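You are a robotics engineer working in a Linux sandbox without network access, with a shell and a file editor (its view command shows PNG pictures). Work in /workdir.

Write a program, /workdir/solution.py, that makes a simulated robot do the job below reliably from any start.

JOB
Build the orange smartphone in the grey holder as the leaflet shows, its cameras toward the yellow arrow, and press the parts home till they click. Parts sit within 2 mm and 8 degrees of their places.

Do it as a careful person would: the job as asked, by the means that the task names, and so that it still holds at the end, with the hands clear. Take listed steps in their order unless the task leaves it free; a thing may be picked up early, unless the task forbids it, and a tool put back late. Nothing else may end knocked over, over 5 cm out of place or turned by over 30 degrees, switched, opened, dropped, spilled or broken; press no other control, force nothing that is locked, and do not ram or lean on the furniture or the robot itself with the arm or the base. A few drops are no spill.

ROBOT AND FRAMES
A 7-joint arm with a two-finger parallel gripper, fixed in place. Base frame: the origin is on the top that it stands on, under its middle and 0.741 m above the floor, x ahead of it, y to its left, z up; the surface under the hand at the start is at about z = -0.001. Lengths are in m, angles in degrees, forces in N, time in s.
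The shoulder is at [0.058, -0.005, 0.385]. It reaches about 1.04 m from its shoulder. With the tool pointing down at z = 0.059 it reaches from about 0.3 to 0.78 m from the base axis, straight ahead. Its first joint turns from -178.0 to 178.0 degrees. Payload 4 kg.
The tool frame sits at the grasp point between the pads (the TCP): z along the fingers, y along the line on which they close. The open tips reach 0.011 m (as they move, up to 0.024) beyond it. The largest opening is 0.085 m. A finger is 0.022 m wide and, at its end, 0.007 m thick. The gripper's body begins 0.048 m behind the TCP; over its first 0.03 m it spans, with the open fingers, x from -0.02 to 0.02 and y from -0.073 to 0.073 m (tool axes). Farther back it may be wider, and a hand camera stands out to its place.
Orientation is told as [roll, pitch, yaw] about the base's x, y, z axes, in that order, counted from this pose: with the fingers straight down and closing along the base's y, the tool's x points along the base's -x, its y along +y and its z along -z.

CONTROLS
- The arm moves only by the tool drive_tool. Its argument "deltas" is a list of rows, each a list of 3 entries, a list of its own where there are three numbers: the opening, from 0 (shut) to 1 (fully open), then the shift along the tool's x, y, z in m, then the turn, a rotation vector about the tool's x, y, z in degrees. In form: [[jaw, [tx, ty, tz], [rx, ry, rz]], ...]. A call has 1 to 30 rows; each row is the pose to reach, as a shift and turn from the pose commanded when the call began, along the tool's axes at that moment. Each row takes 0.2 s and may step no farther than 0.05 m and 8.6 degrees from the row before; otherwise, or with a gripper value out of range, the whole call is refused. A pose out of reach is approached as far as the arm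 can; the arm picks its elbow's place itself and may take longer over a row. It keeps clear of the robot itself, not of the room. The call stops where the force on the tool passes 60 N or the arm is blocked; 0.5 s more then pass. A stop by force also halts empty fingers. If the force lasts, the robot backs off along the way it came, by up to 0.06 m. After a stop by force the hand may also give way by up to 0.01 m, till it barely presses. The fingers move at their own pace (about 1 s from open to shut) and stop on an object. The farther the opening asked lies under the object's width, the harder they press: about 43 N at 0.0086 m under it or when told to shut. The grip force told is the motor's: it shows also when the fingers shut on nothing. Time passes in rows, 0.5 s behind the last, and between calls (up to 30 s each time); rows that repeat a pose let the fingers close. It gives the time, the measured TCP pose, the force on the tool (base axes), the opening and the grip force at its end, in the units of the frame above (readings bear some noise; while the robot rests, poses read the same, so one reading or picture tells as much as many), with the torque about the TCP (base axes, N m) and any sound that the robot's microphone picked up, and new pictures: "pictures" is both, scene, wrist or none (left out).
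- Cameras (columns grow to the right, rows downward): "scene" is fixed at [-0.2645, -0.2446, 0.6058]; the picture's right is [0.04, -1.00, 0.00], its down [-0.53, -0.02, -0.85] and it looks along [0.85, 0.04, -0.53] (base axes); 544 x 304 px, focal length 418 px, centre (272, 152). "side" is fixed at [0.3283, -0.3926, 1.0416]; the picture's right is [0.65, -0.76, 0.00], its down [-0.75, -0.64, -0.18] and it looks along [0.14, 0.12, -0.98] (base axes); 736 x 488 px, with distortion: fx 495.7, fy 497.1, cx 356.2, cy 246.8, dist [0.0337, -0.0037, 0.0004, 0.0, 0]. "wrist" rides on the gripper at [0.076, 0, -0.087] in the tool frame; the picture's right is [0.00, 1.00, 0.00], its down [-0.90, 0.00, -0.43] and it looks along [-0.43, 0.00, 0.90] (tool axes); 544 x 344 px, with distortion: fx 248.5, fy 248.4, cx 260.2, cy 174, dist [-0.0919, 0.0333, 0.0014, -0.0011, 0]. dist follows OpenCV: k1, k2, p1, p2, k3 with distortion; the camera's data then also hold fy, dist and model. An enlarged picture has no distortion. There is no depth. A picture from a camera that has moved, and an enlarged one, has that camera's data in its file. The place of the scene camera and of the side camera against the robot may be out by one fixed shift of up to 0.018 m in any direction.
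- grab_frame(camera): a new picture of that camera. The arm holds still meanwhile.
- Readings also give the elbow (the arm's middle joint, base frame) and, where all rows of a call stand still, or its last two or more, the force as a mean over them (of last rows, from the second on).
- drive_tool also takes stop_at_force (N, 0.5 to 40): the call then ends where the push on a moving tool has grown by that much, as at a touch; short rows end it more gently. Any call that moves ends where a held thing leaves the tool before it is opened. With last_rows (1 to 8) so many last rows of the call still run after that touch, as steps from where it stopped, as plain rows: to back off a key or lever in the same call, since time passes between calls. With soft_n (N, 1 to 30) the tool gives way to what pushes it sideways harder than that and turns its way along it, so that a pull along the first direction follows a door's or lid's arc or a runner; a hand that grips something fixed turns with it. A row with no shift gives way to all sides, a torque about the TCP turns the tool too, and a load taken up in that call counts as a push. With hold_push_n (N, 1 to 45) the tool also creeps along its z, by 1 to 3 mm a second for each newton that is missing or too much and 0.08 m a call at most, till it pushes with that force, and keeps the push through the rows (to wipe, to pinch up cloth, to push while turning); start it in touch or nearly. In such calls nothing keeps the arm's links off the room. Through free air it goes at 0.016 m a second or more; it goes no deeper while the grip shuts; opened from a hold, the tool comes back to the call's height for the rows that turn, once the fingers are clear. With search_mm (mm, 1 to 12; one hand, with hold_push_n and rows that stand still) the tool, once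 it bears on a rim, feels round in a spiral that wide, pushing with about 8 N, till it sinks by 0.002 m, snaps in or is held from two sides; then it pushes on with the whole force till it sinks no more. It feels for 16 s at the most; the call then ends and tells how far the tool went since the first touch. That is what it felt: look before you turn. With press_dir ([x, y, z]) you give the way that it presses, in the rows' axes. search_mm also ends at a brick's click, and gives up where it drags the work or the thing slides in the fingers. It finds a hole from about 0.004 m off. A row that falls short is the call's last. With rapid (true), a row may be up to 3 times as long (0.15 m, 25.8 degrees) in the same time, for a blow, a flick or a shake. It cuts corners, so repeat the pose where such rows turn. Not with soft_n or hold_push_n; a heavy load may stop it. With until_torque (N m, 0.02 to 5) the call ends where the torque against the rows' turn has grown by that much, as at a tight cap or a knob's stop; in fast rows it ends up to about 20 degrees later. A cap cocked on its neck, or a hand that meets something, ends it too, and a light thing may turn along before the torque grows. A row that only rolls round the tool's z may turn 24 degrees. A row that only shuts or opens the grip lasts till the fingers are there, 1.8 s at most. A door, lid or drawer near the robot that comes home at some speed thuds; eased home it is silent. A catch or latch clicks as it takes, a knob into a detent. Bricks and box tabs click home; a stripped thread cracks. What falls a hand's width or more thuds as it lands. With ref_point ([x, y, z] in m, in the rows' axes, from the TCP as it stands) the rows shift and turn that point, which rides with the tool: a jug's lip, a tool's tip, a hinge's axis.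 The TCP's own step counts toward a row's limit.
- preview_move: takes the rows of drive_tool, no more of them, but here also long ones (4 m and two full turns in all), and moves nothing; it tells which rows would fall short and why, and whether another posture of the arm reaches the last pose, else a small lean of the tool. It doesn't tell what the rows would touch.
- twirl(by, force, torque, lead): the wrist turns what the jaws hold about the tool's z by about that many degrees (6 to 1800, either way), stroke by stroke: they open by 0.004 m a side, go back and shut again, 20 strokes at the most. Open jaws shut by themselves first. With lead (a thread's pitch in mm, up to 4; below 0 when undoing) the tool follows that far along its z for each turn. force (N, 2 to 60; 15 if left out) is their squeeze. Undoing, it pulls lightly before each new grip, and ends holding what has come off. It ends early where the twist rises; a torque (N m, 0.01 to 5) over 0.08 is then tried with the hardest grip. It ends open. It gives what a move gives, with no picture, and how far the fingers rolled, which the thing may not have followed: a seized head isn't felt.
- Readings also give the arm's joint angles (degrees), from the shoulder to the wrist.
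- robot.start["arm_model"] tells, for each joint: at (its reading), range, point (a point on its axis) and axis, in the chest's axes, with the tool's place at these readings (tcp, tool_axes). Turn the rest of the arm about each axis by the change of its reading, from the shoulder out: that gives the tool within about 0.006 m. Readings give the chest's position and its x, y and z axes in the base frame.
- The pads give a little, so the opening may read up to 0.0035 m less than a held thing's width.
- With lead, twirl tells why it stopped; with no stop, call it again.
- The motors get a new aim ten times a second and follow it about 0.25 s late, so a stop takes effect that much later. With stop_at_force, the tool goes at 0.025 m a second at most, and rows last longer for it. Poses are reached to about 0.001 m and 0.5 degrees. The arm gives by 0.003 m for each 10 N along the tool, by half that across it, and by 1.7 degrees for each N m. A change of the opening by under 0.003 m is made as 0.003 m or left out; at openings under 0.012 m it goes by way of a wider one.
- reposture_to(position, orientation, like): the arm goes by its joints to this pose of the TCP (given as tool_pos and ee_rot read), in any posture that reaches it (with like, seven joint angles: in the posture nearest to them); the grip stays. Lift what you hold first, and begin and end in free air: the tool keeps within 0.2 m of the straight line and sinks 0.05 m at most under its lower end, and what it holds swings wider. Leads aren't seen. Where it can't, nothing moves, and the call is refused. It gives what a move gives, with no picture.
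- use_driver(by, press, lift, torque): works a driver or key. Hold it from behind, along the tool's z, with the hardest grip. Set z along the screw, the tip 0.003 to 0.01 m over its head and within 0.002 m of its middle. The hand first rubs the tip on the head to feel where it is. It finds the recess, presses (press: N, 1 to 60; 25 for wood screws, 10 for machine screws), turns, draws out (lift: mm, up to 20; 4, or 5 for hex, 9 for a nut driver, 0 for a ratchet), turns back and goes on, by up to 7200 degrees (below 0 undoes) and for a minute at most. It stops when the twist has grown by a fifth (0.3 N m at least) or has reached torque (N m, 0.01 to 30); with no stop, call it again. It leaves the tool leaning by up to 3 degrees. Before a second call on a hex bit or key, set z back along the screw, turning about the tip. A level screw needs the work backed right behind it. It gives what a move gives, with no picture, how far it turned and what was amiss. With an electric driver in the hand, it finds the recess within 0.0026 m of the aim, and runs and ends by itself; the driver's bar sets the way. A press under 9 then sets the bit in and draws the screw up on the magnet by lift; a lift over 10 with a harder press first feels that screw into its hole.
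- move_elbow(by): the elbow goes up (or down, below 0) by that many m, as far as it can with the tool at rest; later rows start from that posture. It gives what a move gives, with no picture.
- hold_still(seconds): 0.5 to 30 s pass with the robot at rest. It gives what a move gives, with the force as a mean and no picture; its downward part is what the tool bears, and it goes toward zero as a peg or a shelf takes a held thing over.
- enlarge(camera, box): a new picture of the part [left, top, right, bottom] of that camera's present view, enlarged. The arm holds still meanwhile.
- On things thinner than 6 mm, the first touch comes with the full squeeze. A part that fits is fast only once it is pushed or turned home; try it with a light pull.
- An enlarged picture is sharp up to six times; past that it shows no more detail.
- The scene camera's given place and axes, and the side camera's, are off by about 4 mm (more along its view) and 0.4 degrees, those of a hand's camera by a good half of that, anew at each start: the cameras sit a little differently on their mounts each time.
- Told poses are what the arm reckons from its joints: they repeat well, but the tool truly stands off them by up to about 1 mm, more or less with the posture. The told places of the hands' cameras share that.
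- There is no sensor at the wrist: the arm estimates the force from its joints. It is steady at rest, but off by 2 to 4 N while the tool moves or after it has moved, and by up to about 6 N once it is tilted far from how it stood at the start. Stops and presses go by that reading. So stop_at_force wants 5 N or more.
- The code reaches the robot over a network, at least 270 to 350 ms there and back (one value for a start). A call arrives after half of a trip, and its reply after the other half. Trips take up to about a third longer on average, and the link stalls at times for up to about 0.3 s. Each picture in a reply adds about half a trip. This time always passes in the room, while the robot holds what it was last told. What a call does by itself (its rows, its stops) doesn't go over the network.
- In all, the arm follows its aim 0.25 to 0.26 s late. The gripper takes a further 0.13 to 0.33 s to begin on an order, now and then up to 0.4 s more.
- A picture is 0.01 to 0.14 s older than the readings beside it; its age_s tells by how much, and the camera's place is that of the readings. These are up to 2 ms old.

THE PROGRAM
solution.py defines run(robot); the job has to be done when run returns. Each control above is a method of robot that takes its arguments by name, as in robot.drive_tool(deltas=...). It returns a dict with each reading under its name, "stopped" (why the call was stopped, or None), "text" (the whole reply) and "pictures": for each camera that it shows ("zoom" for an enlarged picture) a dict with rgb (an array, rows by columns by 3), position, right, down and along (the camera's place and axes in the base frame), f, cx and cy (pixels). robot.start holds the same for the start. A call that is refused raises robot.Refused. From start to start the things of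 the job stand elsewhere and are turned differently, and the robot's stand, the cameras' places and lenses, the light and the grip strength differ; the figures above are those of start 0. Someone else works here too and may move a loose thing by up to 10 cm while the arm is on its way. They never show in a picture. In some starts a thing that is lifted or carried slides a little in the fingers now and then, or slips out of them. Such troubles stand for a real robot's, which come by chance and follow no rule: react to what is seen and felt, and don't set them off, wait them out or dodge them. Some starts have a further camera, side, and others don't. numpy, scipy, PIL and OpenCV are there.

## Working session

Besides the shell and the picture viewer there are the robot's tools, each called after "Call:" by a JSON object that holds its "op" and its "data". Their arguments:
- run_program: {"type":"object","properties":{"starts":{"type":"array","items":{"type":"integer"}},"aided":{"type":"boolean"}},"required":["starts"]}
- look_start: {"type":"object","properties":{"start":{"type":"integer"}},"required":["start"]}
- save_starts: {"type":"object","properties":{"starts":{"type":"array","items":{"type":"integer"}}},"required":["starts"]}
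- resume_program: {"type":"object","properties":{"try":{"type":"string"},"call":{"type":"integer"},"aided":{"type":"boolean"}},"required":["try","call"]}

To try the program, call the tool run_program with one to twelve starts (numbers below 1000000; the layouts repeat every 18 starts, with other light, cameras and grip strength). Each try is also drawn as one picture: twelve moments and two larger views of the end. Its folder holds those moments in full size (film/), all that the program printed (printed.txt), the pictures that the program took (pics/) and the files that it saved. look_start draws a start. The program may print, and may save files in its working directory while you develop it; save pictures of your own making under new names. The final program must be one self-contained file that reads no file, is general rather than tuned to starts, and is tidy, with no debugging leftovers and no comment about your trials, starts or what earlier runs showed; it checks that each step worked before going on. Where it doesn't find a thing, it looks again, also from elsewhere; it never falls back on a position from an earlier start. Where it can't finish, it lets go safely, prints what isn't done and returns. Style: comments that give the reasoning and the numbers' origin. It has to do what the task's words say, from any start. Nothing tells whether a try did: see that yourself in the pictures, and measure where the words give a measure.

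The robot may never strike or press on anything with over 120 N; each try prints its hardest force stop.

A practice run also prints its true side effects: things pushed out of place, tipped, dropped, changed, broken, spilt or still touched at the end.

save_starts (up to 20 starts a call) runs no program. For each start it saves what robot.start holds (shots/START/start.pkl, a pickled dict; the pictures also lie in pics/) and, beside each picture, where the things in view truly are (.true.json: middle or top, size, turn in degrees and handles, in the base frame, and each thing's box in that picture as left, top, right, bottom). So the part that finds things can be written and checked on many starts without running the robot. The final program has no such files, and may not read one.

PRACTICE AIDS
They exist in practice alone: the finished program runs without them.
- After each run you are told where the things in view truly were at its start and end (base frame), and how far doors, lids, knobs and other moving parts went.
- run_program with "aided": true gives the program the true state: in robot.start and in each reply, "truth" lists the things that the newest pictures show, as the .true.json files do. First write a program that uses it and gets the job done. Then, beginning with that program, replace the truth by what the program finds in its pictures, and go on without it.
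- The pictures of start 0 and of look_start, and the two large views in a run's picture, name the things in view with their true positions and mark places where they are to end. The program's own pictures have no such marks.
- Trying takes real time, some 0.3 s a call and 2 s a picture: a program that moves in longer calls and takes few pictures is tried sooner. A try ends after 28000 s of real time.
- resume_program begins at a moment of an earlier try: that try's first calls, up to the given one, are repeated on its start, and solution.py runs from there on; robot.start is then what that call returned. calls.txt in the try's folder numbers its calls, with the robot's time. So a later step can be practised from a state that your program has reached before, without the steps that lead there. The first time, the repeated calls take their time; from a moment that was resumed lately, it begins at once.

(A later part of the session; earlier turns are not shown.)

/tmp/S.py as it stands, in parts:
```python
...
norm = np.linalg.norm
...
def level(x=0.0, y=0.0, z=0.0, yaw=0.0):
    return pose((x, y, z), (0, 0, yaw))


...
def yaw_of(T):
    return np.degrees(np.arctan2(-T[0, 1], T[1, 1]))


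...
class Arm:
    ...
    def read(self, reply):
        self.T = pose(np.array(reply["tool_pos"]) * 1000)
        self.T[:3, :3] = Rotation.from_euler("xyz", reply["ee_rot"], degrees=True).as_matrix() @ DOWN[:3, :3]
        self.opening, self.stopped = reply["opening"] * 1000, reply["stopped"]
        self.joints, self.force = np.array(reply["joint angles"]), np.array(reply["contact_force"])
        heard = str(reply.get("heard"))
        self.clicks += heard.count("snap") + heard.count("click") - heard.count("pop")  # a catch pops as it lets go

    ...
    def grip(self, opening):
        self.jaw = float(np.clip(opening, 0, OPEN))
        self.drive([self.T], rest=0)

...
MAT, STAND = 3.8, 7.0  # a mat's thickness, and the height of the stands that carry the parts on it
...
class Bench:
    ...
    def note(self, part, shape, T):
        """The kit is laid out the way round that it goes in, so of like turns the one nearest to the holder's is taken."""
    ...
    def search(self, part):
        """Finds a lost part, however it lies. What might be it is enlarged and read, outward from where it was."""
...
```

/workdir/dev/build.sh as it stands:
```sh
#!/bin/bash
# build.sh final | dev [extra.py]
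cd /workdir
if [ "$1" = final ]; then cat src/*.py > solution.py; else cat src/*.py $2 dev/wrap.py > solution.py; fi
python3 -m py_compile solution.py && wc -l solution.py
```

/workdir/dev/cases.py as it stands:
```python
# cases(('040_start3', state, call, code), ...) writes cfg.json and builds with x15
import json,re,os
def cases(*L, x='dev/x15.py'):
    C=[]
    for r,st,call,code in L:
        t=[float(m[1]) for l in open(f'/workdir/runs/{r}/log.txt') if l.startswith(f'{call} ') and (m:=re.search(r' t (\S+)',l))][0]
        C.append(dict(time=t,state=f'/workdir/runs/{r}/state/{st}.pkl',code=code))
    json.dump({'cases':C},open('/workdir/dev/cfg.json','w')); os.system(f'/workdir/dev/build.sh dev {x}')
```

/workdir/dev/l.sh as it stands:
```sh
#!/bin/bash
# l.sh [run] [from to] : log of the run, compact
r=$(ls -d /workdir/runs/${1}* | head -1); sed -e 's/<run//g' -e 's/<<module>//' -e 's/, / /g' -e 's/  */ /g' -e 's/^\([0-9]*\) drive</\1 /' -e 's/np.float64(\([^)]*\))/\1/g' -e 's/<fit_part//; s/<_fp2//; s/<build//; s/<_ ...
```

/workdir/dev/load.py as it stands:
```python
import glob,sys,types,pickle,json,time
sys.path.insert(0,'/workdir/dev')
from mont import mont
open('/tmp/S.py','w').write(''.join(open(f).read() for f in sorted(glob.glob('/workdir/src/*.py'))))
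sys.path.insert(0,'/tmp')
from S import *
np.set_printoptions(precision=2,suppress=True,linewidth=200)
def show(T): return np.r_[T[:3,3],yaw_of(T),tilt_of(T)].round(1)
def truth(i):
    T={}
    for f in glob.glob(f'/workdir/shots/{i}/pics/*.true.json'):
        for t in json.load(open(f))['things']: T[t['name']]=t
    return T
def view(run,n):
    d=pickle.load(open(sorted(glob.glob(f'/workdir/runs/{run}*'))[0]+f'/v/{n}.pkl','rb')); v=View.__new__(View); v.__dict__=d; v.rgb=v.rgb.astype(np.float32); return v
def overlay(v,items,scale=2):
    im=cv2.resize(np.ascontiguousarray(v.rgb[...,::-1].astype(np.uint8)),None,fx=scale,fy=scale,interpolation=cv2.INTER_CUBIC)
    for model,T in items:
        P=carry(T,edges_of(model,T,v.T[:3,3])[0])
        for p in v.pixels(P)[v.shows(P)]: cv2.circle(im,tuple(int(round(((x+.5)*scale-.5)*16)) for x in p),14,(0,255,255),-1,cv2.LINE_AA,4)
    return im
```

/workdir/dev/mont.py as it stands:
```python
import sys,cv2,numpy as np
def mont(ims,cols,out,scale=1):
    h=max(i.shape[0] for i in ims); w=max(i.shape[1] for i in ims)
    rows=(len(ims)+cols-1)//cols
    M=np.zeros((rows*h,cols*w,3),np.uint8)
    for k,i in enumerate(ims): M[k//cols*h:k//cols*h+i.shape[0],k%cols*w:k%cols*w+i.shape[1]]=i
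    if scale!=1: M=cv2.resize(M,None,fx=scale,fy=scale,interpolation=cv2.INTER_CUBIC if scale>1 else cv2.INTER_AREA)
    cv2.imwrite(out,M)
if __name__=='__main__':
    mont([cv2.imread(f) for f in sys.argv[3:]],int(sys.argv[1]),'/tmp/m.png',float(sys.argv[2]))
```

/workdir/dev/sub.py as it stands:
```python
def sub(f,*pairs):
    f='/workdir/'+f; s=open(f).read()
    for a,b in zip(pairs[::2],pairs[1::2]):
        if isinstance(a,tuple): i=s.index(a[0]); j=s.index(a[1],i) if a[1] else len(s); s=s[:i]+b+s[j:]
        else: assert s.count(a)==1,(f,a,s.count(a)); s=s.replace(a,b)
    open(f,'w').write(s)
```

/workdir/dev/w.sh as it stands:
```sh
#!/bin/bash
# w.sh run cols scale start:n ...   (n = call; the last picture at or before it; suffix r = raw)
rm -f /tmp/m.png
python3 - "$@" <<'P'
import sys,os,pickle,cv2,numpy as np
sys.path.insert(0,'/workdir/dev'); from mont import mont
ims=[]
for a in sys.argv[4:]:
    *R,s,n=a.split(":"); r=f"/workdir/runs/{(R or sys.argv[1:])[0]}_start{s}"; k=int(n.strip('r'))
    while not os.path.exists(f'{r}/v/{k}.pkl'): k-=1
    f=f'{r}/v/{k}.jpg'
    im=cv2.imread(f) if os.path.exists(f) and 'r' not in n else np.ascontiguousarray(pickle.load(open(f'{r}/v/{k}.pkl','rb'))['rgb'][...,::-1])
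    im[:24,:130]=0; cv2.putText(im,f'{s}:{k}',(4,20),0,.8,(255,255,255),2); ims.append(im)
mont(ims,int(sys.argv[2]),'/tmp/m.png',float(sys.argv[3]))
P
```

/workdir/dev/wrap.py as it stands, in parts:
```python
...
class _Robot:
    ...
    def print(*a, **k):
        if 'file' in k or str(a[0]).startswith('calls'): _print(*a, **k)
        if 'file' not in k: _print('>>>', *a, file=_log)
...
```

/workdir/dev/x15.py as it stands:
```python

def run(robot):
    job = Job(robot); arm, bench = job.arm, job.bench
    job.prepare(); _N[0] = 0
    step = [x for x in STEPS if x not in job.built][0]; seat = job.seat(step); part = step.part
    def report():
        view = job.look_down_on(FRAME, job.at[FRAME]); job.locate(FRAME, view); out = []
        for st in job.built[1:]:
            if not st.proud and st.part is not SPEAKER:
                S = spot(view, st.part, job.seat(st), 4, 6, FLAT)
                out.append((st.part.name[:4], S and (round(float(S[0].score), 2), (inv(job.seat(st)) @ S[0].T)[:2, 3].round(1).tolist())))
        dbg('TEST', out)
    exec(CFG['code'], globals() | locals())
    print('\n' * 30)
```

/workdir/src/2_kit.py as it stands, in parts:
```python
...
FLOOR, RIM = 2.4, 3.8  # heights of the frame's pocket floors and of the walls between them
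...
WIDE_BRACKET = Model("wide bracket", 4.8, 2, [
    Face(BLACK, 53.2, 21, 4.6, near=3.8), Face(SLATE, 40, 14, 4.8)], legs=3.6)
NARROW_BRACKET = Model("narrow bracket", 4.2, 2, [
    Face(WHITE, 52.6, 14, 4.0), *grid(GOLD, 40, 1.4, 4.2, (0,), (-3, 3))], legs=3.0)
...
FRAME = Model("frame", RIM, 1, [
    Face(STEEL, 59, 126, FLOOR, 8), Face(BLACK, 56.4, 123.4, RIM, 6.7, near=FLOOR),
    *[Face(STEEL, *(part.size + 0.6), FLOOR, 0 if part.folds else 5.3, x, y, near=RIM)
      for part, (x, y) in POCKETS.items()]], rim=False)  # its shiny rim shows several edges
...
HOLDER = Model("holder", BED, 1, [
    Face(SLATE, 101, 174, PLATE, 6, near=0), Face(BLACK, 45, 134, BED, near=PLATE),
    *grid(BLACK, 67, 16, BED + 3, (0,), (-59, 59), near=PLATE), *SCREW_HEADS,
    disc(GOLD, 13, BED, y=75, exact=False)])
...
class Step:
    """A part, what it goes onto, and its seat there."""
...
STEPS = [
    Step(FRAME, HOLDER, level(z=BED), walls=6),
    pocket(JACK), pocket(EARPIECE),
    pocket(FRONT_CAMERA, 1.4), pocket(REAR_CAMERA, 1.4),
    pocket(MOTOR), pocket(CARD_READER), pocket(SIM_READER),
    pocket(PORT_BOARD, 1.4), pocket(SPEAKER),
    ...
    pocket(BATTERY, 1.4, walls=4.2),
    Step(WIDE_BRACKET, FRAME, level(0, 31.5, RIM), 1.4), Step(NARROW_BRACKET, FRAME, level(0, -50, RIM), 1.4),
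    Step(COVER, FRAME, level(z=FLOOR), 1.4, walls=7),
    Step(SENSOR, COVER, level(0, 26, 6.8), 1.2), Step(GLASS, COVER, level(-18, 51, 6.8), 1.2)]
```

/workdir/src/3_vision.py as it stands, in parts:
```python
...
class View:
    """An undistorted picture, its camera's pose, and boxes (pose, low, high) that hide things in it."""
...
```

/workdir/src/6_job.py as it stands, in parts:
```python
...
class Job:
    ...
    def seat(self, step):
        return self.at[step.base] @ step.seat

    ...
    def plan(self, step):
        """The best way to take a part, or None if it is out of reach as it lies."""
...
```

```bash
cd /workdir && dev/l.sh 040_start13 587 640 | grep -v '# spot\|# read\|RES shift\|RES exam' | sed 's/ t [0-9.]* / /; s/{box.*//' | cut -c1-130; dev/l.sh 040_start12 720 750 | grep 'RES hold'; grep 'RES hold' runs/044*/log.txt | head -3;  dev/l.sh 044 4 14 | grep -v '#' | cut -c1-130
```

```text
587 let_go<lay_aside 5 [341.9 -289.9 29.1] [0.1 2.5 59.0] F [0.4 -0.3 -0.1] o 56.8 0.0 
 # RES ====== narrow bracket call 587 real 1197
 # RES plan narrow bracket 0 [340.96 -291.01 -3.82 148.67 0.27] (w 52.6 yaw -90 shift 0.0 lean 0 foot 0 turn 0 doubts 0)
588 follow<travel<travel<approach 6 [340.4 -290.8 66.4] [-0.3 0.2 58.6] F [0.3 0.2 -0.1] o 82.8 0.2 [-33 47 18 116 -38 22 -40] 
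589 look<examine<g<approach<pick 
 # fit examine narrow bracket [589] [340.74 -291.43 -5.33 148.06 0.03] d [-0.01 0.03 0.04] [-0.03 -0.01 -0.16] share 1.00
 # RES plan narrow bracket 0 [340.74 -291.43 -5.33 148.06 0.0] (w 52.6 yaw -90 shift 0.0 lean 0 foot 0 turn 0 doubts 0)
590 follow<pick 7 [341.4 -291.6 18.5] [-0.1 -0.2 58.2] F [0.5 0.7 1.2] o 57.5 0.1 
591 touch<pick 22 {stop_at_force: 6.0} [341.3 -291.7 13.7] [0.0 -0.2 58.2] F [-0.7 -0.8 2.6] o 57.5 0.7 row 9y 
 # fit pick narrow bracket [589] [340.77 -291.36 -5.49 148.06 0.05] d [ 0.01 -0. 0. ] [-0.05 -0.01 0. ] share 1.00
592 jog<settle<pick 8 [341.2 -291.6 14.8] [-0.1 -0.2 58.2] F [-0.6 0.4 -0.5] o 57.5 0.1 
593 grip<pick 1 [341.2 -291.7 14.8] [-0.1 -0.2 58.2] F [-0.4 0.5 -0.5] o 54.8 0.1 
594 grip<pick 1 [341.2 -291.7 14.9] [-0.1 -0.2 58.2] F [-0.5 0.4 -0.2] o 52.5 32.7 
595 pick<attempt 10 [341.2 -291.4 66.2] [-0.1 -0.1 58.2] F [-0.8 -0.4 0.4] o 52.5 33.6 
596 follow<travel<travel<place 16 [334.7 -9.5 66.9] [-0.2 -0.1 144.0] F [-0.1 -0.3 0.3] o 52.5 33.2 [-4 44 -2 139 -20 -3 -13] 
597 follow<move<travel<travel 4 [334.8 -9.8 53.4] [0.0 -0.5 144.3] F [-1.0 -0.1 0.2] o 52.5 33.2 [-5 46 -3 139 -20 -5 -13] 
598 look<place<attempt 
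 # RES hold 598 [-0.08 -0.15 -0.08] [-0.19 -0.2 -0.1 ] o 52.5
 # fit locate frame [598] [374.16 -38.99 18.46 -125.84 0.0] d [0.54 -0.72 0.0 0.08 0.0]
599 jog<place 9 [333.9 -9.1 45.3] [0.0 -0.5 144.3] F [-0.4 0.0 1.3] o 52.5 33.1 
600 jog<settle<place 9 [333.9 -10.2 46.3] [0.0 -0.5 144.3] F [-1.0 -0.8 0.1] o 52.5 33.4 
601 look<place<attempt 
 # RES hold 601 [-0.07 -0.14 -0.08] [-0.01 -0.1 -0.2 ] o 52.5
 # fit locate frame [601] [373.29 -38.31 18.46 -125.85 0.0] d [-0.04 -1.11 0.0 -0.01 0.0]
602 jog<place 9 [333.3 -9.2 46.8] [0.0 -0.3 144.3] F [0.7 -1.2 1.0] o 52.5 40.2 
603 jog<settle<place 9 [333.3 -9.4 45.8] [0.0 -0.4 144.3] F [1.0 -2.3 1.4] o 52.5 40.0 
604 jog<settle<place 9 [333.3 -9.4 46.0] [0.0 -0.3 144.3] F [1.9 -0.9 1.4] o 52.5 39.6 
605 jog<settle<place 9 [333.3 -9.5 46.3] [0.0 -0.3 144.3] F [2.6 -1.8 2.2] o 52.5 40.7 
606 jog<settle<place 9 [332.0 -8.9 46.1] [0.0 -0.5 144.3] F [-1.3 0.9 1.7] o 52.5 40.1 
607 jog<settle<place 9 [333.7 -8.9 46.5] [0.0 -0.3 144.3] F [2.0 -1.8 1.3] o 52.5 40.3 
608 jog<settle<place 9 [333.1 -9.4 45.9] [-0.1 -0.3 144.3] F [2.4 -1.6 0.7] o 52.5 40.2 
609 look<place<attempt 
 # RES hold 609 [-0.32 0.95 -0.08] [ 0.38 -0.09 -0.18] o 52.5
 # fit locate frame [609] [373.52 -37.98 18.46 -125.91 0.0] d [-0.4 -0.0 0.0 -0.06 0.0]
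610 jog<place 9 [331.0 -8.0 45.8] [0.0 -0.5 144.3] F [0.2 -0.9 1.4] o 52.5 40.0 
611 jog<settle<place 9 [333.4 -9.1 46.2] [0.0 -0.3 144.3] F [1.1 -2.0 0.7] o 52.5 39.7 
612 jog<settle<place 9 [331.1 -8.2 46.3] [0.0 -0.5 144.3] F [-0.1 -0.5 -0.1] o 52.5 40.0 
613 jog<settle<place 9 [333.6 -9.0 46.5] [0.0 -0.2 144.3] F [1.5 -2.8 0.2] o 52.5 39.9 
614 jog<settle<place 9 [331.0 -7.9 46.0] [0.0 -0.5 144.3] F [0.2 0.4 1.8] o 52.5 40.1 
615 jog<settle<place 9 [331.8 -8.0 46.6] [0.0 -0.5 144.3] F [-1.0 -0.3 1.6] o 52.5 40.3 
616 jog<settle<place 9 [332.0 -8.0 46.5] [0.0 -0.5 144.3] F [0.4 0.2 -0.5] o 52.5 40.5 
617 look<place<attempt 
 # RES hold 617 [ 0.17 1. -0.08] [ 1.07 -0.21 -0.11] o 52.5
 # fit locate frame [617] [373.65 -37.85 18.46 -125.85 0.0] d [-0.19 0.03 0.0 0.06 0.0]
618 jog<place 9 [333.6 -9.1 46.7] [0.0 -0.3 144.3] F [1.1 -2.6 0.3] o 52.5 39.6 
619 jog<settle<place 9 [331.2 -6.9 45.6] [0.0 -0.5 144.3] F [0.1 -0.8 0.4] o 52.5 39.9 
620 jog<settle<place 9 [333.6 -8.8 46.6] [0.0 -0.3 144.3] F [0.8 -1.9 0.4] o 52.5 40.0 
621 jog<settle<place 9 [332.0 -7.6 45.9] [0.0 -0.5 144.3] F [0.0 -0.3 1.6] o 52.5 40.1 
622 jog<settle<place 9 [332.2 -7.7 45.9] [0.0 -0.5 144.3] F [-0.3 -0.6 1.7] o 52.5 40.7 
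623 look<place<attempt 
 # RES hold 623 [ 0.15 1. -0.08] [ 0.67 -0.06 -0.27] o 52.5
 # fit locate frame [623] [374.02 -37.77 18.46 -125.39 0.0] d [-0.28 0.25 0.0 0.46 0.0]
624 jog<place 9 [333.5 -9.0 45.9] [0.0 -0.2 144.9] F [2.3 -2.0 0.9] o 52.5 40.3 
625 jog<settle<place 9 [330.9 -7.2 46.2] [0.0 -0.4 144.9] F [0.0 -0.2 0.7] o 52.5 39.7 
626 jog<settle<place 9 [333.5 -9.0 46.2] [0.0 -0.3 144.9] F [0.8 -2.5 0.3] o 52.5 40.5 
627 jog<settle<place 9 [333.5 -8.9 45.7] [0.0 -0.2 144.8] F [-0.3 -3.1 3.2] o 52.5 40.0 
628 jog<settle<place 9 [331.9 -7.7 46.1] [0.0 -0.4 144.9] F [-0.2 0.4 1.4] o 52.5 40.0 
629 jog<settle<place 9 [332.1 -7.7 46.3] [0.0 -0.4 144.9] F [-0.5 0.4 1.3] o 52.5 40.2 
630 jog<settle<place 9 [332.5 -8.1 45.8] [0.0 -0.4 144.9] F [-0.2 -1.0 0.2] o 52.5 40.2 
631 look<place<attempt 
 # RES hold 631 [ 0.15 1. -0.08] [ 0.88 -0.02 -0.17] o 52.5
 # fit locate frame [631] [373.89 -37.96 18.46 -125.64 0.0] d [0.23 0.0 0.0 -0.26 0.0]
632 jog<place 9 [333.6 -9.0 45.9] [0.0 -0.3 144.9] F [0.6 -2.4 0.8] o 52.5 40.6 
633 jog<settle<place 9 [331.4 -7.7 46.1] [0.0 -0.4 144.9] F [-0.6 -0.9 0.7] o 52.5 40.5 
634 jog<settle<place 9 [333.8 -8.9 46.1] [0.0 -0.3 144.8] F [0.8 -3.8 0.3] o 52.5 40.1 
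635 jog<settle<place 9 [331.3 -6.9 46.0] [0.0 -0.4 144.9] F [-0.4 -0.1 0.2] o 52.5 39.8 
636 jog<settle<place 9 [333.5 -9.0 46.3] [0.0 -0.3 144.9] F [1.0 -1.4 0.8] o 52.5 40.1 
637 jog<settle<place 9 [332.4 -8.3 46.3] [0.0 -0.4 144.9] F [0.3 -0.5 1.6] o 52.5 40.1 
638 look<place<attempt 
 # RES hold 638 [ 0.15 0.98 -0.08] [ 0.58 -0.02 -0.27] o 52.5
 # fit locate frame [638] [374.0 -37.98 18.46 -125.61 0.0] d [-0.05 0.09 0.0 0.03 0.0]
639 jog<place 9 [333.4 -8.8 45.9] [0.0 -0.3 144.9] F [1.2 -2.6 -0.1] o 52.5 40.1 
640 jog<settle<place 9 [333.8 -8.8 46.4] [0.0 -0.2 144.8] F [1.0 -2.3 0.5] o 52.5 40.0 
 # RES hold 722 [ 0.13 0.31 -0.08] [-0.28 -0.26 0.11] o 52.5
 # RES hold 728 [ 0.08 0.32 -0.08] [ 0.19 -0.19 0.03] o 52.5
 # RES hold 734 [ 0.09 0.32 -0.09] [-0. -0.19 0.09] o 52.5
 # RES hold 737 [ 0.05 0.33 -0.09] [ 0.17 -0.02 -0.08] o 52.5
 # RES hold 739 [ 0.12 0.33 -0.09] [ 0.14 0.03 -0.12] o 52.5
 # RES hold 743 [ 0.09 0.31 -0.09] [ 0.05 -0.14 0.01] o 52.5
 # RES hold 748 [ 0.04 0.33 -0.09] [ 0.09 -0.28 0.15] o 52.5
 # RES hold 750 [ 0.04 0.32 -0.09] [ 0.1 -0.02 -0.07] o 52.5
   # RES hold 13 [-0.1   0.3   0.17] [-0.61  0.12  0.03] o 52.5
   # RES hold 14 [-0.12  0.27  0.17] [-0.9   0.23 -0.1 ] o 52.5
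   # RES hold 16 [-0.15  0.29  0.17] [-0.77 -0.03  0.24] o 52.5
4 look<examine<g<approach<pick {box: [173 136 337 239]}
5 follow<pick 7 t 1548.8 [297.2 -87.5 44.1] [0.3 -0.1 133.0] F [-0.4 -2.3 -0.2] o 57.9 0.1 
6 jog<settle<pick 8 t 1551.2 [297.1 -88.0 38.4] [0.3 -0.1 133.0] F [-0.5 -1.6 -0.1] o 57.9 0.0 
7 jog<settle<pick 8 t 1553.7 [296.1 -87.3 38.4] [0.3 -0.1 133.0] F [-0.4 -1.3 -0.6] o 57.9 0.1 
8 grip<pick 1 t 1555.2 [296.1 -87.3 38.4] [0.3 -0.1 133.0] F [-0.5 -1.4 -0.6] o 54.1 0.0 
9 grip<pick 1 t 1556.6 [296.5 -87.1 38.5] [0.2 -0.1 133.0] F [-0.1 -1.3 -0.4] o 52.5 39.5 
10 pick<_run 7 t 1558.8 [296.3 -87.5 62.2] [0.2 -0.1 133.0] F [-1.2 -1.7 0.9] o 52.5 38.7 
11 follow<travel<travel 6 t 1560.8 [296.2 -87.3 63.1] [0.2 -0.1 132.5] F [-1.2 -1.4 0.9] o 52.5 38.9 [-24 45 -4 143 -23 -8 -4] 
12 follow<move<travel<travel 4 t 1562.4 [296.7 -88.2 49.1] [0.2 -0.1 132.5] F [-1.0 -1.2 1.4] o 52.5 38.8 [-25 48 -6 143 -22 -11 -
13 look<see<_run {box: [148 137 360 271]}
14 look<see<_run {box: [149 138 360 271]}
```

```bash
cd /workdir && cat > dev/hs.py <<'E'
import sys,glob,re,numpy as np,collections
R=collections.defaultdict(list)
for r in sorted(sum([glob.glob(f'/workdir/runs/{a}*') for a in sys.argv[1:]],[])):
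    H=None
    for l in open(r+'/log.txt'):
        l=re.sub(r'np.float64\(([^)]*)\)',r'\1',l)
        if m:=re.search(r'# RES ====== (.*) call (\d+)',l): part=m[1];H=None;call=m[2]
        elif m:=re.search(r"# RES plan .*'yaw', (\S+),",l): yaw=np.radians(float(m[1]))
        elif m:=re.search(r'RES hold \d+ \[([^]]*)\]',l): H=np.array(m[1].split(),float)
        elif H is not None and (m:=re.search(r'RES inspect .*(\[.*\])',l)):
            c=-np.array([np.cos(yaw),np.sin(yaw)]); v=np.array(eval(m[1]))  # toward the camera
            R[part].append((H[:2]@c,v[:2]@c,v[:2]@(c[::-1]*(1,-1))))
            if abs(H[:2]@c)>.65 or np.linalg.norm(v[:2])>.85 and part!='frame': print(r[14:],call,part[:9],np.round(R[part][-1],1))
            H=None
for p,v in R.items():
    v=np.array(v); print('%-12s'%p[:12],len(v),'med',np.median(v,0).round(2),'sd',v.std(0).round(2),'corr %.2f'%np.corrcoef(v[:,0],v[:,1])[0,1])
E
python3 dev/hs.py 039 040
```

```text
039_start0 375 loudspeak [ 0.7 -0.2 -0.2]
039_start0 669 narrow br [ 0.7 -0.2  0.2]
039_start1 733 fingerpri [ 0.8 -0.2 -0.4]
039_start11 425 charging  [-0.7 -0.4 -0.1]
039_start12 188 earpiece [-0.7 -0.   0.2]
039_start12 482 large shi [-0.7  0.1 -0. ]
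039_start14 145 frame [0.8 0.1 0.1]
039_start16 150 headphone [-0.7  0.2  0. ]
039_start16 305 vibration [0.8 0.1 0.1]
039_start2 154 headphone [-1.   0.1  0. ]
039_start2 192 earpiece [-0.8 -0.1  0. ]
039_start2 271 rear came [ 0.7 -0.1 -0.1]
039_start4 130 frame [ 0.9  0.8 -0.3]
039_start4 557 small shi [-0.7 -0.7  0.3]
039_start4 834 small shi [-0.3  0.3  2.5]
039_start5 828 wide brac [ 0.7 -0.1 -0. ]
039_start5 873 narrow br [ 0.8 -0.1 -0. ]
039_start5 981 camera gl [ 0.7 -0.3 -0.1]
039_start6 630 wide brac [-0.8 -0.2 -0.1]
039_start6 739 headphone [-0.7  0.5 -0.4]
040_start0 460 main boar [-0.8  0.3  0.1]
040_start0 777 fingerpri [-0.9  0.2  0.3]
040_start13 333 loudspeak [-0.7 -0.  -0.1]
040_start13 472 small shi [-0.9  0.  -0.2]
040_start13 587 narrow br [ 1.  -1.4 -0.5]
040_start15 737 orange co [ 0.1  0.6 -0.7]
040_start15 788 fingerpri [ 0.3 -0.8  0.2]
040_start2 472 main boar [-0.8 -0.3  0.2]
040_start3 586 large shi [-0.7  0.   0.3]
040_start3 850 narrow br [-1.2  0.5  0.1]
040_start3 1062 orange co [ 0.8 -0.1  0.3]
040_start4 544 small shi [-0.8 -0.2 -0. ]
040_start4 635 wide brac [ 0.7 -0.1 -0. ]
040_start7 341 loudspeak [-0.7 -0.1 -0.1]
040_start8 185 earpiece [ 1.6  0.2 -0.3]
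040_start8 806 orange co [ 0.9 -0.5  0.5]
040_start8 888 camera gl [ 0.9 -0.2  0.2]
frame        23 med [ 0.02 -0.03  0.29] sd [0.32 0.76 0.45] corr 0.02
headphone ja 26 med [-0.16  0.11 -0.03] sd [0.41 0.18 0.17] corr -0.38
earpiece     24 med [-0.11  0.23 -0.01] sd [0.45 0.19 0.13] corr 0.22
front camera 23 med [-0.1   0.21  0.02] sd [0.32 0.24 0.13] corr -0.07
rear camera  23 med [0.05 0.17 0.04] sd [0.36 0.19 0.15] corr -0.01
vibration mo 23 med [-0.04  0.2   0.05] sd [0.29 0.2  0.21] corr -0.21
memory card  22 med [-0.18  0.09 -0.07] sd [0.33 0.19 0.19] corr 0.30
sim reader   22 med [-0.04  0.16  0.07] sd [0.28 0.14 0.14] corr 0.22
loudspeaker  22 med [-0.19  0.08 -0.06] sd [0.36 0.15 0.2 ] corr -0.07
charging por 21 med [ 0.   -0.01  0.06] sd [0.37 0.24 0.24] corr 0.20
main board   21 med [-0.18 -0.11 -0.12] sd [0.33 0.27 0.25] corr 0.37
large shield 21 med [-0.14  0.04 -0.04] sd [0.29 0.22 0.19] corr -0.18
small shield 22 med [-0.24  0.02 -0.04] sd [0.3  0.3  0.56] corr 0.33
battery      19 med [-0.09  0.09 -0.14] sd [0.32 0.28 0.24] corr 0.07
wide bracket 19 med [ 0.09 -0.09 -0.03] sd [0.38 0.2  0.12] corr 0.27
narrow brack 22 med [ 0.05  0.1  -0.04] sd [0.49 0.44 0.22] corr -0.59
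orange cover 14 med [-0.02 -0.12  0.18] sd [0.42 0.47 0.33] corr -0.52
fingerprint  14 med [0.1  0.   0.05] sd [0.45 0.36 0.19] corr -0.30
camera glass 14 med [ 0.22 -0.06 -0.03] sd [0.35 0.22 0.18] corr -0.13
```

```bash
cd /workdir && dev/l.sh 040_start3 272 318 | grep -v '# spot\|# read\|RES shift\|RES exam\|look<' | sed 's/ t [0-9.]* / /; s/{box.*//; s/<settle<place//' | cut -c1-110; dev/w.sh 040 3 0.6 3:284 3:297 3:310
```

```text
272 jog<settle<pick 6 [488.8 152.8 25.3] [0.3 0.1 153.6] F [-0.1 0.8 1.2] o 20.0 0.0 
273 jog<settle<pick 6 [489.1 152.9 25.8] [0.3 0.1 153.6] F [0.7 0.0 -0.1] o 20.0 0.1 
274 grip<pick 1 [489.1 153.0 25.9] [0.3 0.1 153.6] F [0.7 0.0 -0.1] o 16.0 0.1 
275 grip<pick 1 [489.1 153.0 25.9] [0.3 0.1 153.6] F [0.8 0.0 0.1] o 14.8 34.1 
276 pick<attempt 9 [488.9 152.8 64.0] [0.3 0.1 153.6] F [1.1 2.2 -1.4] o 14.8 33.5 
277 follow<travel<travel<place 11 [436.2 -12.9 63.1] [0.0 0.2 146.7] F [1.3 1.2 -0.4] o 14.8 33.9 [5 46 10 121
278 follow<move<travel<travel 4 [436.1 -12.6 51.6] [0.5 0.3 146.7] F [2.1 2.0 -1.2] o 14.8 34.2 [5 48 10 121 -
 # RES hold 279 [-0.14 -0.12 0.04] [ 0.25 -0.06 -0.12] o 14.8
 # fit locate frame [279] [390.09 14.53 15.76 -123.32 0.0] d [0.23 -0.34 0.0 0.04 0.0]
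280 jog<place 9 [436.2 -12.9 43.7] [0.5 0.3 146.7] F [-0.2 -0.9 0.2] o 14.8 34.1 
281 jog 9 [435.5 -12.7 43.6] [0.5 0.3 146.7] F [-0.3 1.4 0.0] o 14.8 34.0 
282 jog 6 [435.4 -13.0 44.3] [0.5 0.3 146.7] F [1.2 2.0 0.1] o 14.8 33.9 
 # RES hold 283 [-0.14 -0.12 0.04] [ 0.34 -0.09 -0.12] o 14.8
 # fit locate frame [283] [390.62 15.16 15.76 -123.89 0.0] d [-0.81 0.09 0.0 -0.57 0.0]
284 jog<place 9 [435.4 -12.9 44.7] [0.5 0.3 146.7] F [0.4 1.4 0.1] o 14.8 33.8 
285 jog 9 [436.6 -13.2 43.6] [0.5 0.3 146.7] F [0.4 0.2 1.1] o 14.8 34.4 
286 jog 9 [435.3 -12.4 44.2] [0.5 0.3 146.7] F [0.4 0.1 -0.5] o 14.8 34.0 
287 jog 9 [436.1 -12.6 44.2] [0.5 0.3 146.7] F [1.0 1.7 0.2] o 14.8 33.8 
 # RES hold 288 [-0.14 -0.12 0.04] [ 0.07 -0.05 -0.25] o 14.8
 # fit locate frame [288] [390.52 14.66 15.76 -124.01 0.0] d [0.47 0.2 0.0 -0.12 0.0]
289 jog<place 9 [435.5 -13.1 44.3] [0.5 0.3 146.7] F [0.4 0.8 -0.6] o 14.8 34.3 
 # RES hold 290 [-0.15 -0.12 0.04] [ 0.05 -0.05 -0.21] o 14.8
 # fit locate frame [290] [389.96 14.25 15.76 -123.86 0.0] d [0.65 -0.24 0.0 0.15 0.0]
291 jog<place 9 [435.3 -13.3 44.6] [0.5 0.3 146.7] F [1.9 1.2 -1.1] o 14.8 33.7 
292 jog 6 [435.4 -13.4 43.8] [0.5 0.3 146.7] F [1.5 0.9 0.1] o 14.8 34.2 
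 # RES hold 293 [-0.14 -0.12 0.04] [ 0.06 -0.06 -0.22] o 14.8
 # fit locate frame [293] [389.8 14.1 15.76 -123.69 0.0] d [0.22 -0.05 0.0 0.16 0.0]
294 jog<place 9 [435.4 -13.3 44.1] [0.5 0.3 146.7] F [0.5 1.2 0.7] o 14.8 34.0 
295 jog 9 [435.0 -13.6 44.0] [0.5 0.3 146.7] F [-0.1 1.5 -0.5] o 14.8 33.6 
 # RES hold 296 [-0.15 -0.11 0.03] [-0.01 -0.05 -0.21] o 14.8
 # fit locate frame [296] [389.61 13.66 15.76 -123.75 0.0] d [0.47 0.09 0.0 -0.06 0.0]
297 jog<place 9 [435.2 -14.1 43.7] [0.5 0.3 146.7] F [0.9 1.8 -0.3] o 14.8 33.4 
298 jog 9 [434.5 -14.0 43.8] [0.5 0.3 146.7] F [-0.3 1.4 -0.6] o 14.8 34.0 
 # RES hold 299 [-0.15 -0.12 0.03] [ 0.04 -0.04 -0.17] o 14.8
 # fit locate frame [299] [390.09 13.57 15.76 -122.53 0.0] d [-0.19 0.45 0.0 1.22 0.0]
300 jog<place 9 [436.4 -13.5 43.6] [0.5 0.3 146.7] F [0.7 1.7 -0.2] o 14.8 34.2 
301 jog 9 [435.4 -13.3 44.0] [0.5 0.3 146.7] F [0.0 1.5 -0.1] o 14.8 34.1 
302 jog 9 [435.9 -13.8 43.9] [0.5 0.3 146.7] F [0.3 0.2 -0.4] o 14.8 34.1 
303 jog 9 [436.1 -12.8 44.2] [0.5 0.3 146.7] F [0.6 1.0 -0.2] o 14.8 34.1 
304 jog 9 [436.0 -13.1 43.9] [0.5 0.3 146.7] F [0.8 1.3 0.6] o 14.8 34.1 
 # RES hold 305 [-0.13 -0.12 0.03] [ 0.03 -0.07 -0.02] o 14.8
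 # fit locate frame [305] [390.92 15.32 15.76 -123.92 0.0] d [-1.92 -0.24 0.0 -1.39 0.0]
306 jog<place 9 [436.2 -13.3 44.4] [0.5 0.3 146.7] F [1.2 0.1 0.6] o 14.8 33.9 
307 jog 9 [436.2 -12.3 43.8] [0.5 0.3 146.7] F [0.8 0.7 0.9] o 14.8 34.1 
 # RES hold 308 [-0.15 -0.12 0.03] [ 0.03 -0.07 -0.16] o 14.8
 # fit locate frame [308] [390.94 15.25 15.76 -123.94 0.0] d [0.05 0.05 0.0 -0.02 0.0]
309 jog<place 9 [435.9 -12.7 43.6] [0.5 0.3 146.7] F [1.8 1.1 -0.6] o 14.8 34.9 
310 jog 6 [435.8 -12.8 43.7] [0.5 0.3 146.7] F [-0.1 1.2 0.2] o 14.8 33.6 
 # RES hold 311 [-0.15 -0.12 0.03] [ 0.06 -0.04 -0.2 ] o 14.8
 # fit locate frame [311] [390.68 15.5 15.76 -123.91 0.0] d [-0.07 -0.35 0.0 0.03 0.0]
312 jog<place 9 [435.9 -12.6 44.1] [0.5 0.3 146.7] F [1.0 1.8 -0.7] o 14.8 34.1 
313 grip<let_go<place 1 [436.0 -12.6 44.1] [0.5 0.3 146.7] F [1.1 1.8 -0.7] o 18.8 0.0 
314 let_go<place 5 [436.2 -12.8 56.1] [0.5 0.3 146.7] F [2.1 1.3 -0.5] o 18.8 0.0 
315 follow<travel<travel<look_down_on 7 [397.8 12.2 64.3] [0.2 -0.3 146.7] F [0.3 1.1 0.2] o 0.0 35.1 [7 44 7 
 # fit locate frame [316] [390.23 14.75 15.76 -123.33 0.0] d [0.88 0.04 0.0 0.58 0.0]
 # RES inspect 316 earpiece [-0.19 0.23 0.5 -1.3 0.0]
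317 follow<travel<travel<feel 7 [436.1 -12.7 64.1] [0.0 0.2 146.7] F [0.4 2.4 -0.5] o 0.0 35.2 [5 46 10 121 -2
318 follow<move<travel<travel 4 [435.5 -12.8 51.5] [-0.3 0.1 146.7] F [0.2 0.9 -0.8] o 0.0 35.4 [3 48 8 121 -2
```

View /tmp/m.png

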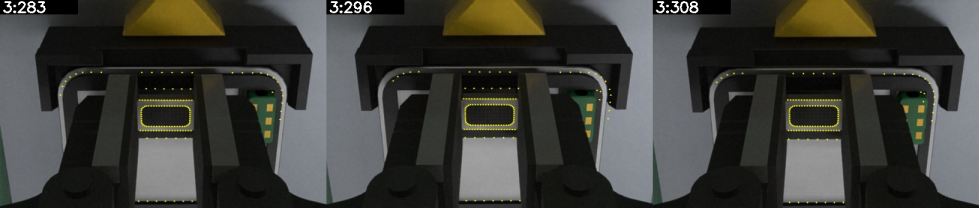

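```bash
cd /workdir && python3 - <<'E'
exec(open('dev/sub.py').read())
sub('src/2_kit.py',"""    Step(WIDE_BRACKET, FRAME, level(0, 31.5, RIM), 1.4), Step(NARROW_BRACKET, FRAME, level(0, -50, RIM), 1.4),
""","""    *[Step(bracket, FRAME, level(0, y, RIM), 1.4, walls=4.6) for bracket, y in ((WIDE_BRACKET, 31.5), (NARROW_BRACKET, -50))],
""")
E
for r in 034 035 036 037 038 039 040; do python3 dev/s.py $r 2>/dev/null | grep -v start19 | awk '/_start/{r=$1} /held thing left/{print r, substr($0,1,40); n=3; next} n>0{print "      ", substr($0,1,150); n--}'; done
```

```text
034_start0 744 wide brac: (y90) tilt5@746 (y0 aside
034_start0 755 wide brac: (y0 s-8 aside'tip-4') til
034_start0 765 wide brac: (y0 s-8 aside'tip-4') til
       774 wide brac: (y0 s-8 aside'tip-4') tilt4@776 (y0 aside'tip-4') z-2.4 DRAG S@785 (y90) !wide bracket is not where it was
       788 wide brac: S@792 (y90 L-8) [.1 .6 -1] z-0.2 snap@20 [.4 -1.5 0] z-0.7 NUDGE [.5 -.0 0] z-1.6
       858 narrow br: (y-90) tilt2@860 (y-90) [-.2 .3 -0] z-0.2 snap@27
034_start10 700 wide brac: (y-90 s-3 d1) !arm stoppe
       712 wide brac: (y-90 d1) !fingers missed wide bracket
034_start10 723 wide brac: (y-90 s-3 d1) z1.5 DRAG S
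       744 wide brac: (y-90) !fingers missed wide bracket
       759 wide brac: !SKIP
       759 narrow br: S@938 (y-90) !narrow bracket is not where it was
034_start12 609 battery: thud@2/follow S@711 (y-90) 
       741 battery: S@745 [3.2 -3.7 0] z0.1 NUDGE [2.5 -3.2 0] z0.1 NUDGE [.6 -.7 0] z0.1 NUDGE [.1 -.1 -0] z-0.2 snap@21 !headphone jack is not where it was
       783 headphone: !headphone jack is not in sight
       904 headphone: !headphone jack is not in sight
039_start0 590 wide brac: (y-90) tilt4@592 (y-90 s-
039_start0 601 wide brac: S@605 (y-90) !arm stopped
       616 wide brac: (y-90) [-.2 -.3 -0] z-0.3 snap@17
       655 narrow br: (y-90) tilt3@657 (y-90 aside'tip2')
       669 narrow br: (y-90) [.1 -.1 -0] z0.1 snap@27 !headphone jack has left its seat !earpiece has left its seat !memory card reader has left its seat
039_start2 112 frame: (y-90) !arm stopped in row 7:
       134 frame: S@138 [6.0 -.5 0] z1.5 NUDGE [-.3 .2 0] z-1.3
       154 headphone: (y-90) [.0 .1 0] z-1.7
       192 earpiece: (y-90) ~0.9 ~1.4 [.0 -.1 1] z-1.6
039_start9 535 small shi: (y180 s6) !arm stopped in
       550 small shi: S@557 [.2 7.3 0] z-0.5 NUDGE [-.2 5.8 -0] z-0.4 NUDGE [.1 4.9 1] z-0.6 NUDGE [.1 4.3 1] z-0.6 snap@8/nudge NUDGE
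       593 battery: (y-90 L-20 aside'tip-20')
       606 battery: (y-90) [.1 .4 -0] z-0.2 snap@21
040_start17 574 battery: (y-90) !arm stopped in row 
       584 battery: S@588 (y-90) tilt5@590 (y-90 aside'tip1')
       600 battery: (y-90) [-.4 .2 0] z-0.4 snap@21
       634 wide brac: (y0) [-.3 -.0 0] z-0.3 snap@20
040_start8 322 memory ca: (y-90) !arm stopped in ro
       333 memory ca: S@340 (y-90 s-13) back@342 (y-90 s-13 aside'tip0')
       352 memory ca: (y-90 s6 L65 aside'tip-57') back@357 (y-90 s6 L65 aside'tip-57')
       370 memory ca: (y-90) [.2 -.2 0] z-1.5
```

```bash
cd /workdir/dev && cat recon.py; cat > b.py <<'E'
from load import *
import re
def state(run,n=None):
    fs=sorted(glob.glob(f'/workdir/runs/{run}/state/*.pkl'),key=lambda f:int(f.split('/')[-1][:-4]))
    d=pickle.load(open(f'/workdir/runs/{run}/state/{n}.pkl' if n else fs[0],'rb'))
    M={m.name:m for m in [HOLDER]+[x.part for x in STEPS]}
    s=Job(types.SimpleNamespace(start=d['start'])); s.arm.mount,s.bench.table=d['mount'],d['table']
    s.bench.stands,s.bench.last=({M[k]:b for k,b in d[f].items()} for f in('stands','last'))
    s.at.update({M[k]:T for k,T in d['at'].items()}); s.bench.mats=np.unpackbits(d['mats'])[:s.bench.mats.size].reshape(s.bench.mats.shape)-.5
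    for vd,a in d['over']:
        v=View.__new__(View); v.__dict__=vd; s.bench.overviews.append((v,a))
    return s
if __name__=='__main__':
  for r in sys.argv[1:]:
    job=state(r); b=job.bench; print(r,end=' ')
    for st in STEPS[:14]:
      if st.part in job.at:
        job.at[st.part][2,3]=b.table+MAT+STAND; h=job.plan(st); print(h and f'{round(yaw_of(h.grip.T))}{"s%.0f"%h.grip.shift if h.grip.shift else ""}{"L%d"%h.grip.lean if h.grip.lean else ""}{"" if h.direct else "a"}',end=' '); b.note(st.part,st.part,job.seat(st))
    print()
E
python3 b.py 040_start{7,3,8,17}
```

```text
from load import *
from conf import truths
import re
def recon(run,s,upto=1e9):
    class R: start=pickle.load(open(f'/workdir/shots/{s}/start.pkl','rb'))
    job=Job(R); b=job.bench; M={x.part.name:x.part for x in STEPS}
    for l in open(f'/workdir/runs/{run}_start{s}/log.txt'):
        if (m:=re.match(r'(\d+) look<_look2<oversee',l)) and int(m[1])<upto: v=view(f'{run}_start{s}',m[1]); b.chart(v)
        if m:=re.match(r"\s*# spot holder \d+ \[\([\d.]+, '\[(.*?)\]",l): x=eval(m[1]); job.at[HOLDER]=level(*x[:4]); b.table=x[2]
    for n,T in truths(s).items(): b.note(M[n],M[n],T)
    return job
040_start7 90 90 90 0s-6 90 90 90 90 90s-6L8 0 90 90 0s-6 90 
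040_start3 90 180 180 180s6 180 180 90 90 90 180 90 90 180s6 90s8L12 
040_start8 90 0 0 0s-6 0 0 90 90 90s-3L4 180 90 90 0s-6 -90 
040_start17 90 90s-3 90 0s-6 90 0 90 90 90 0 90 -90 0s-6 -90 
```

```bash
cd /workdir && echo '{"tries":10,"real":2700,"calls":1500}' > dev/cfg.json && dev/build.sh dev
```

```text
1818 solution.py
```

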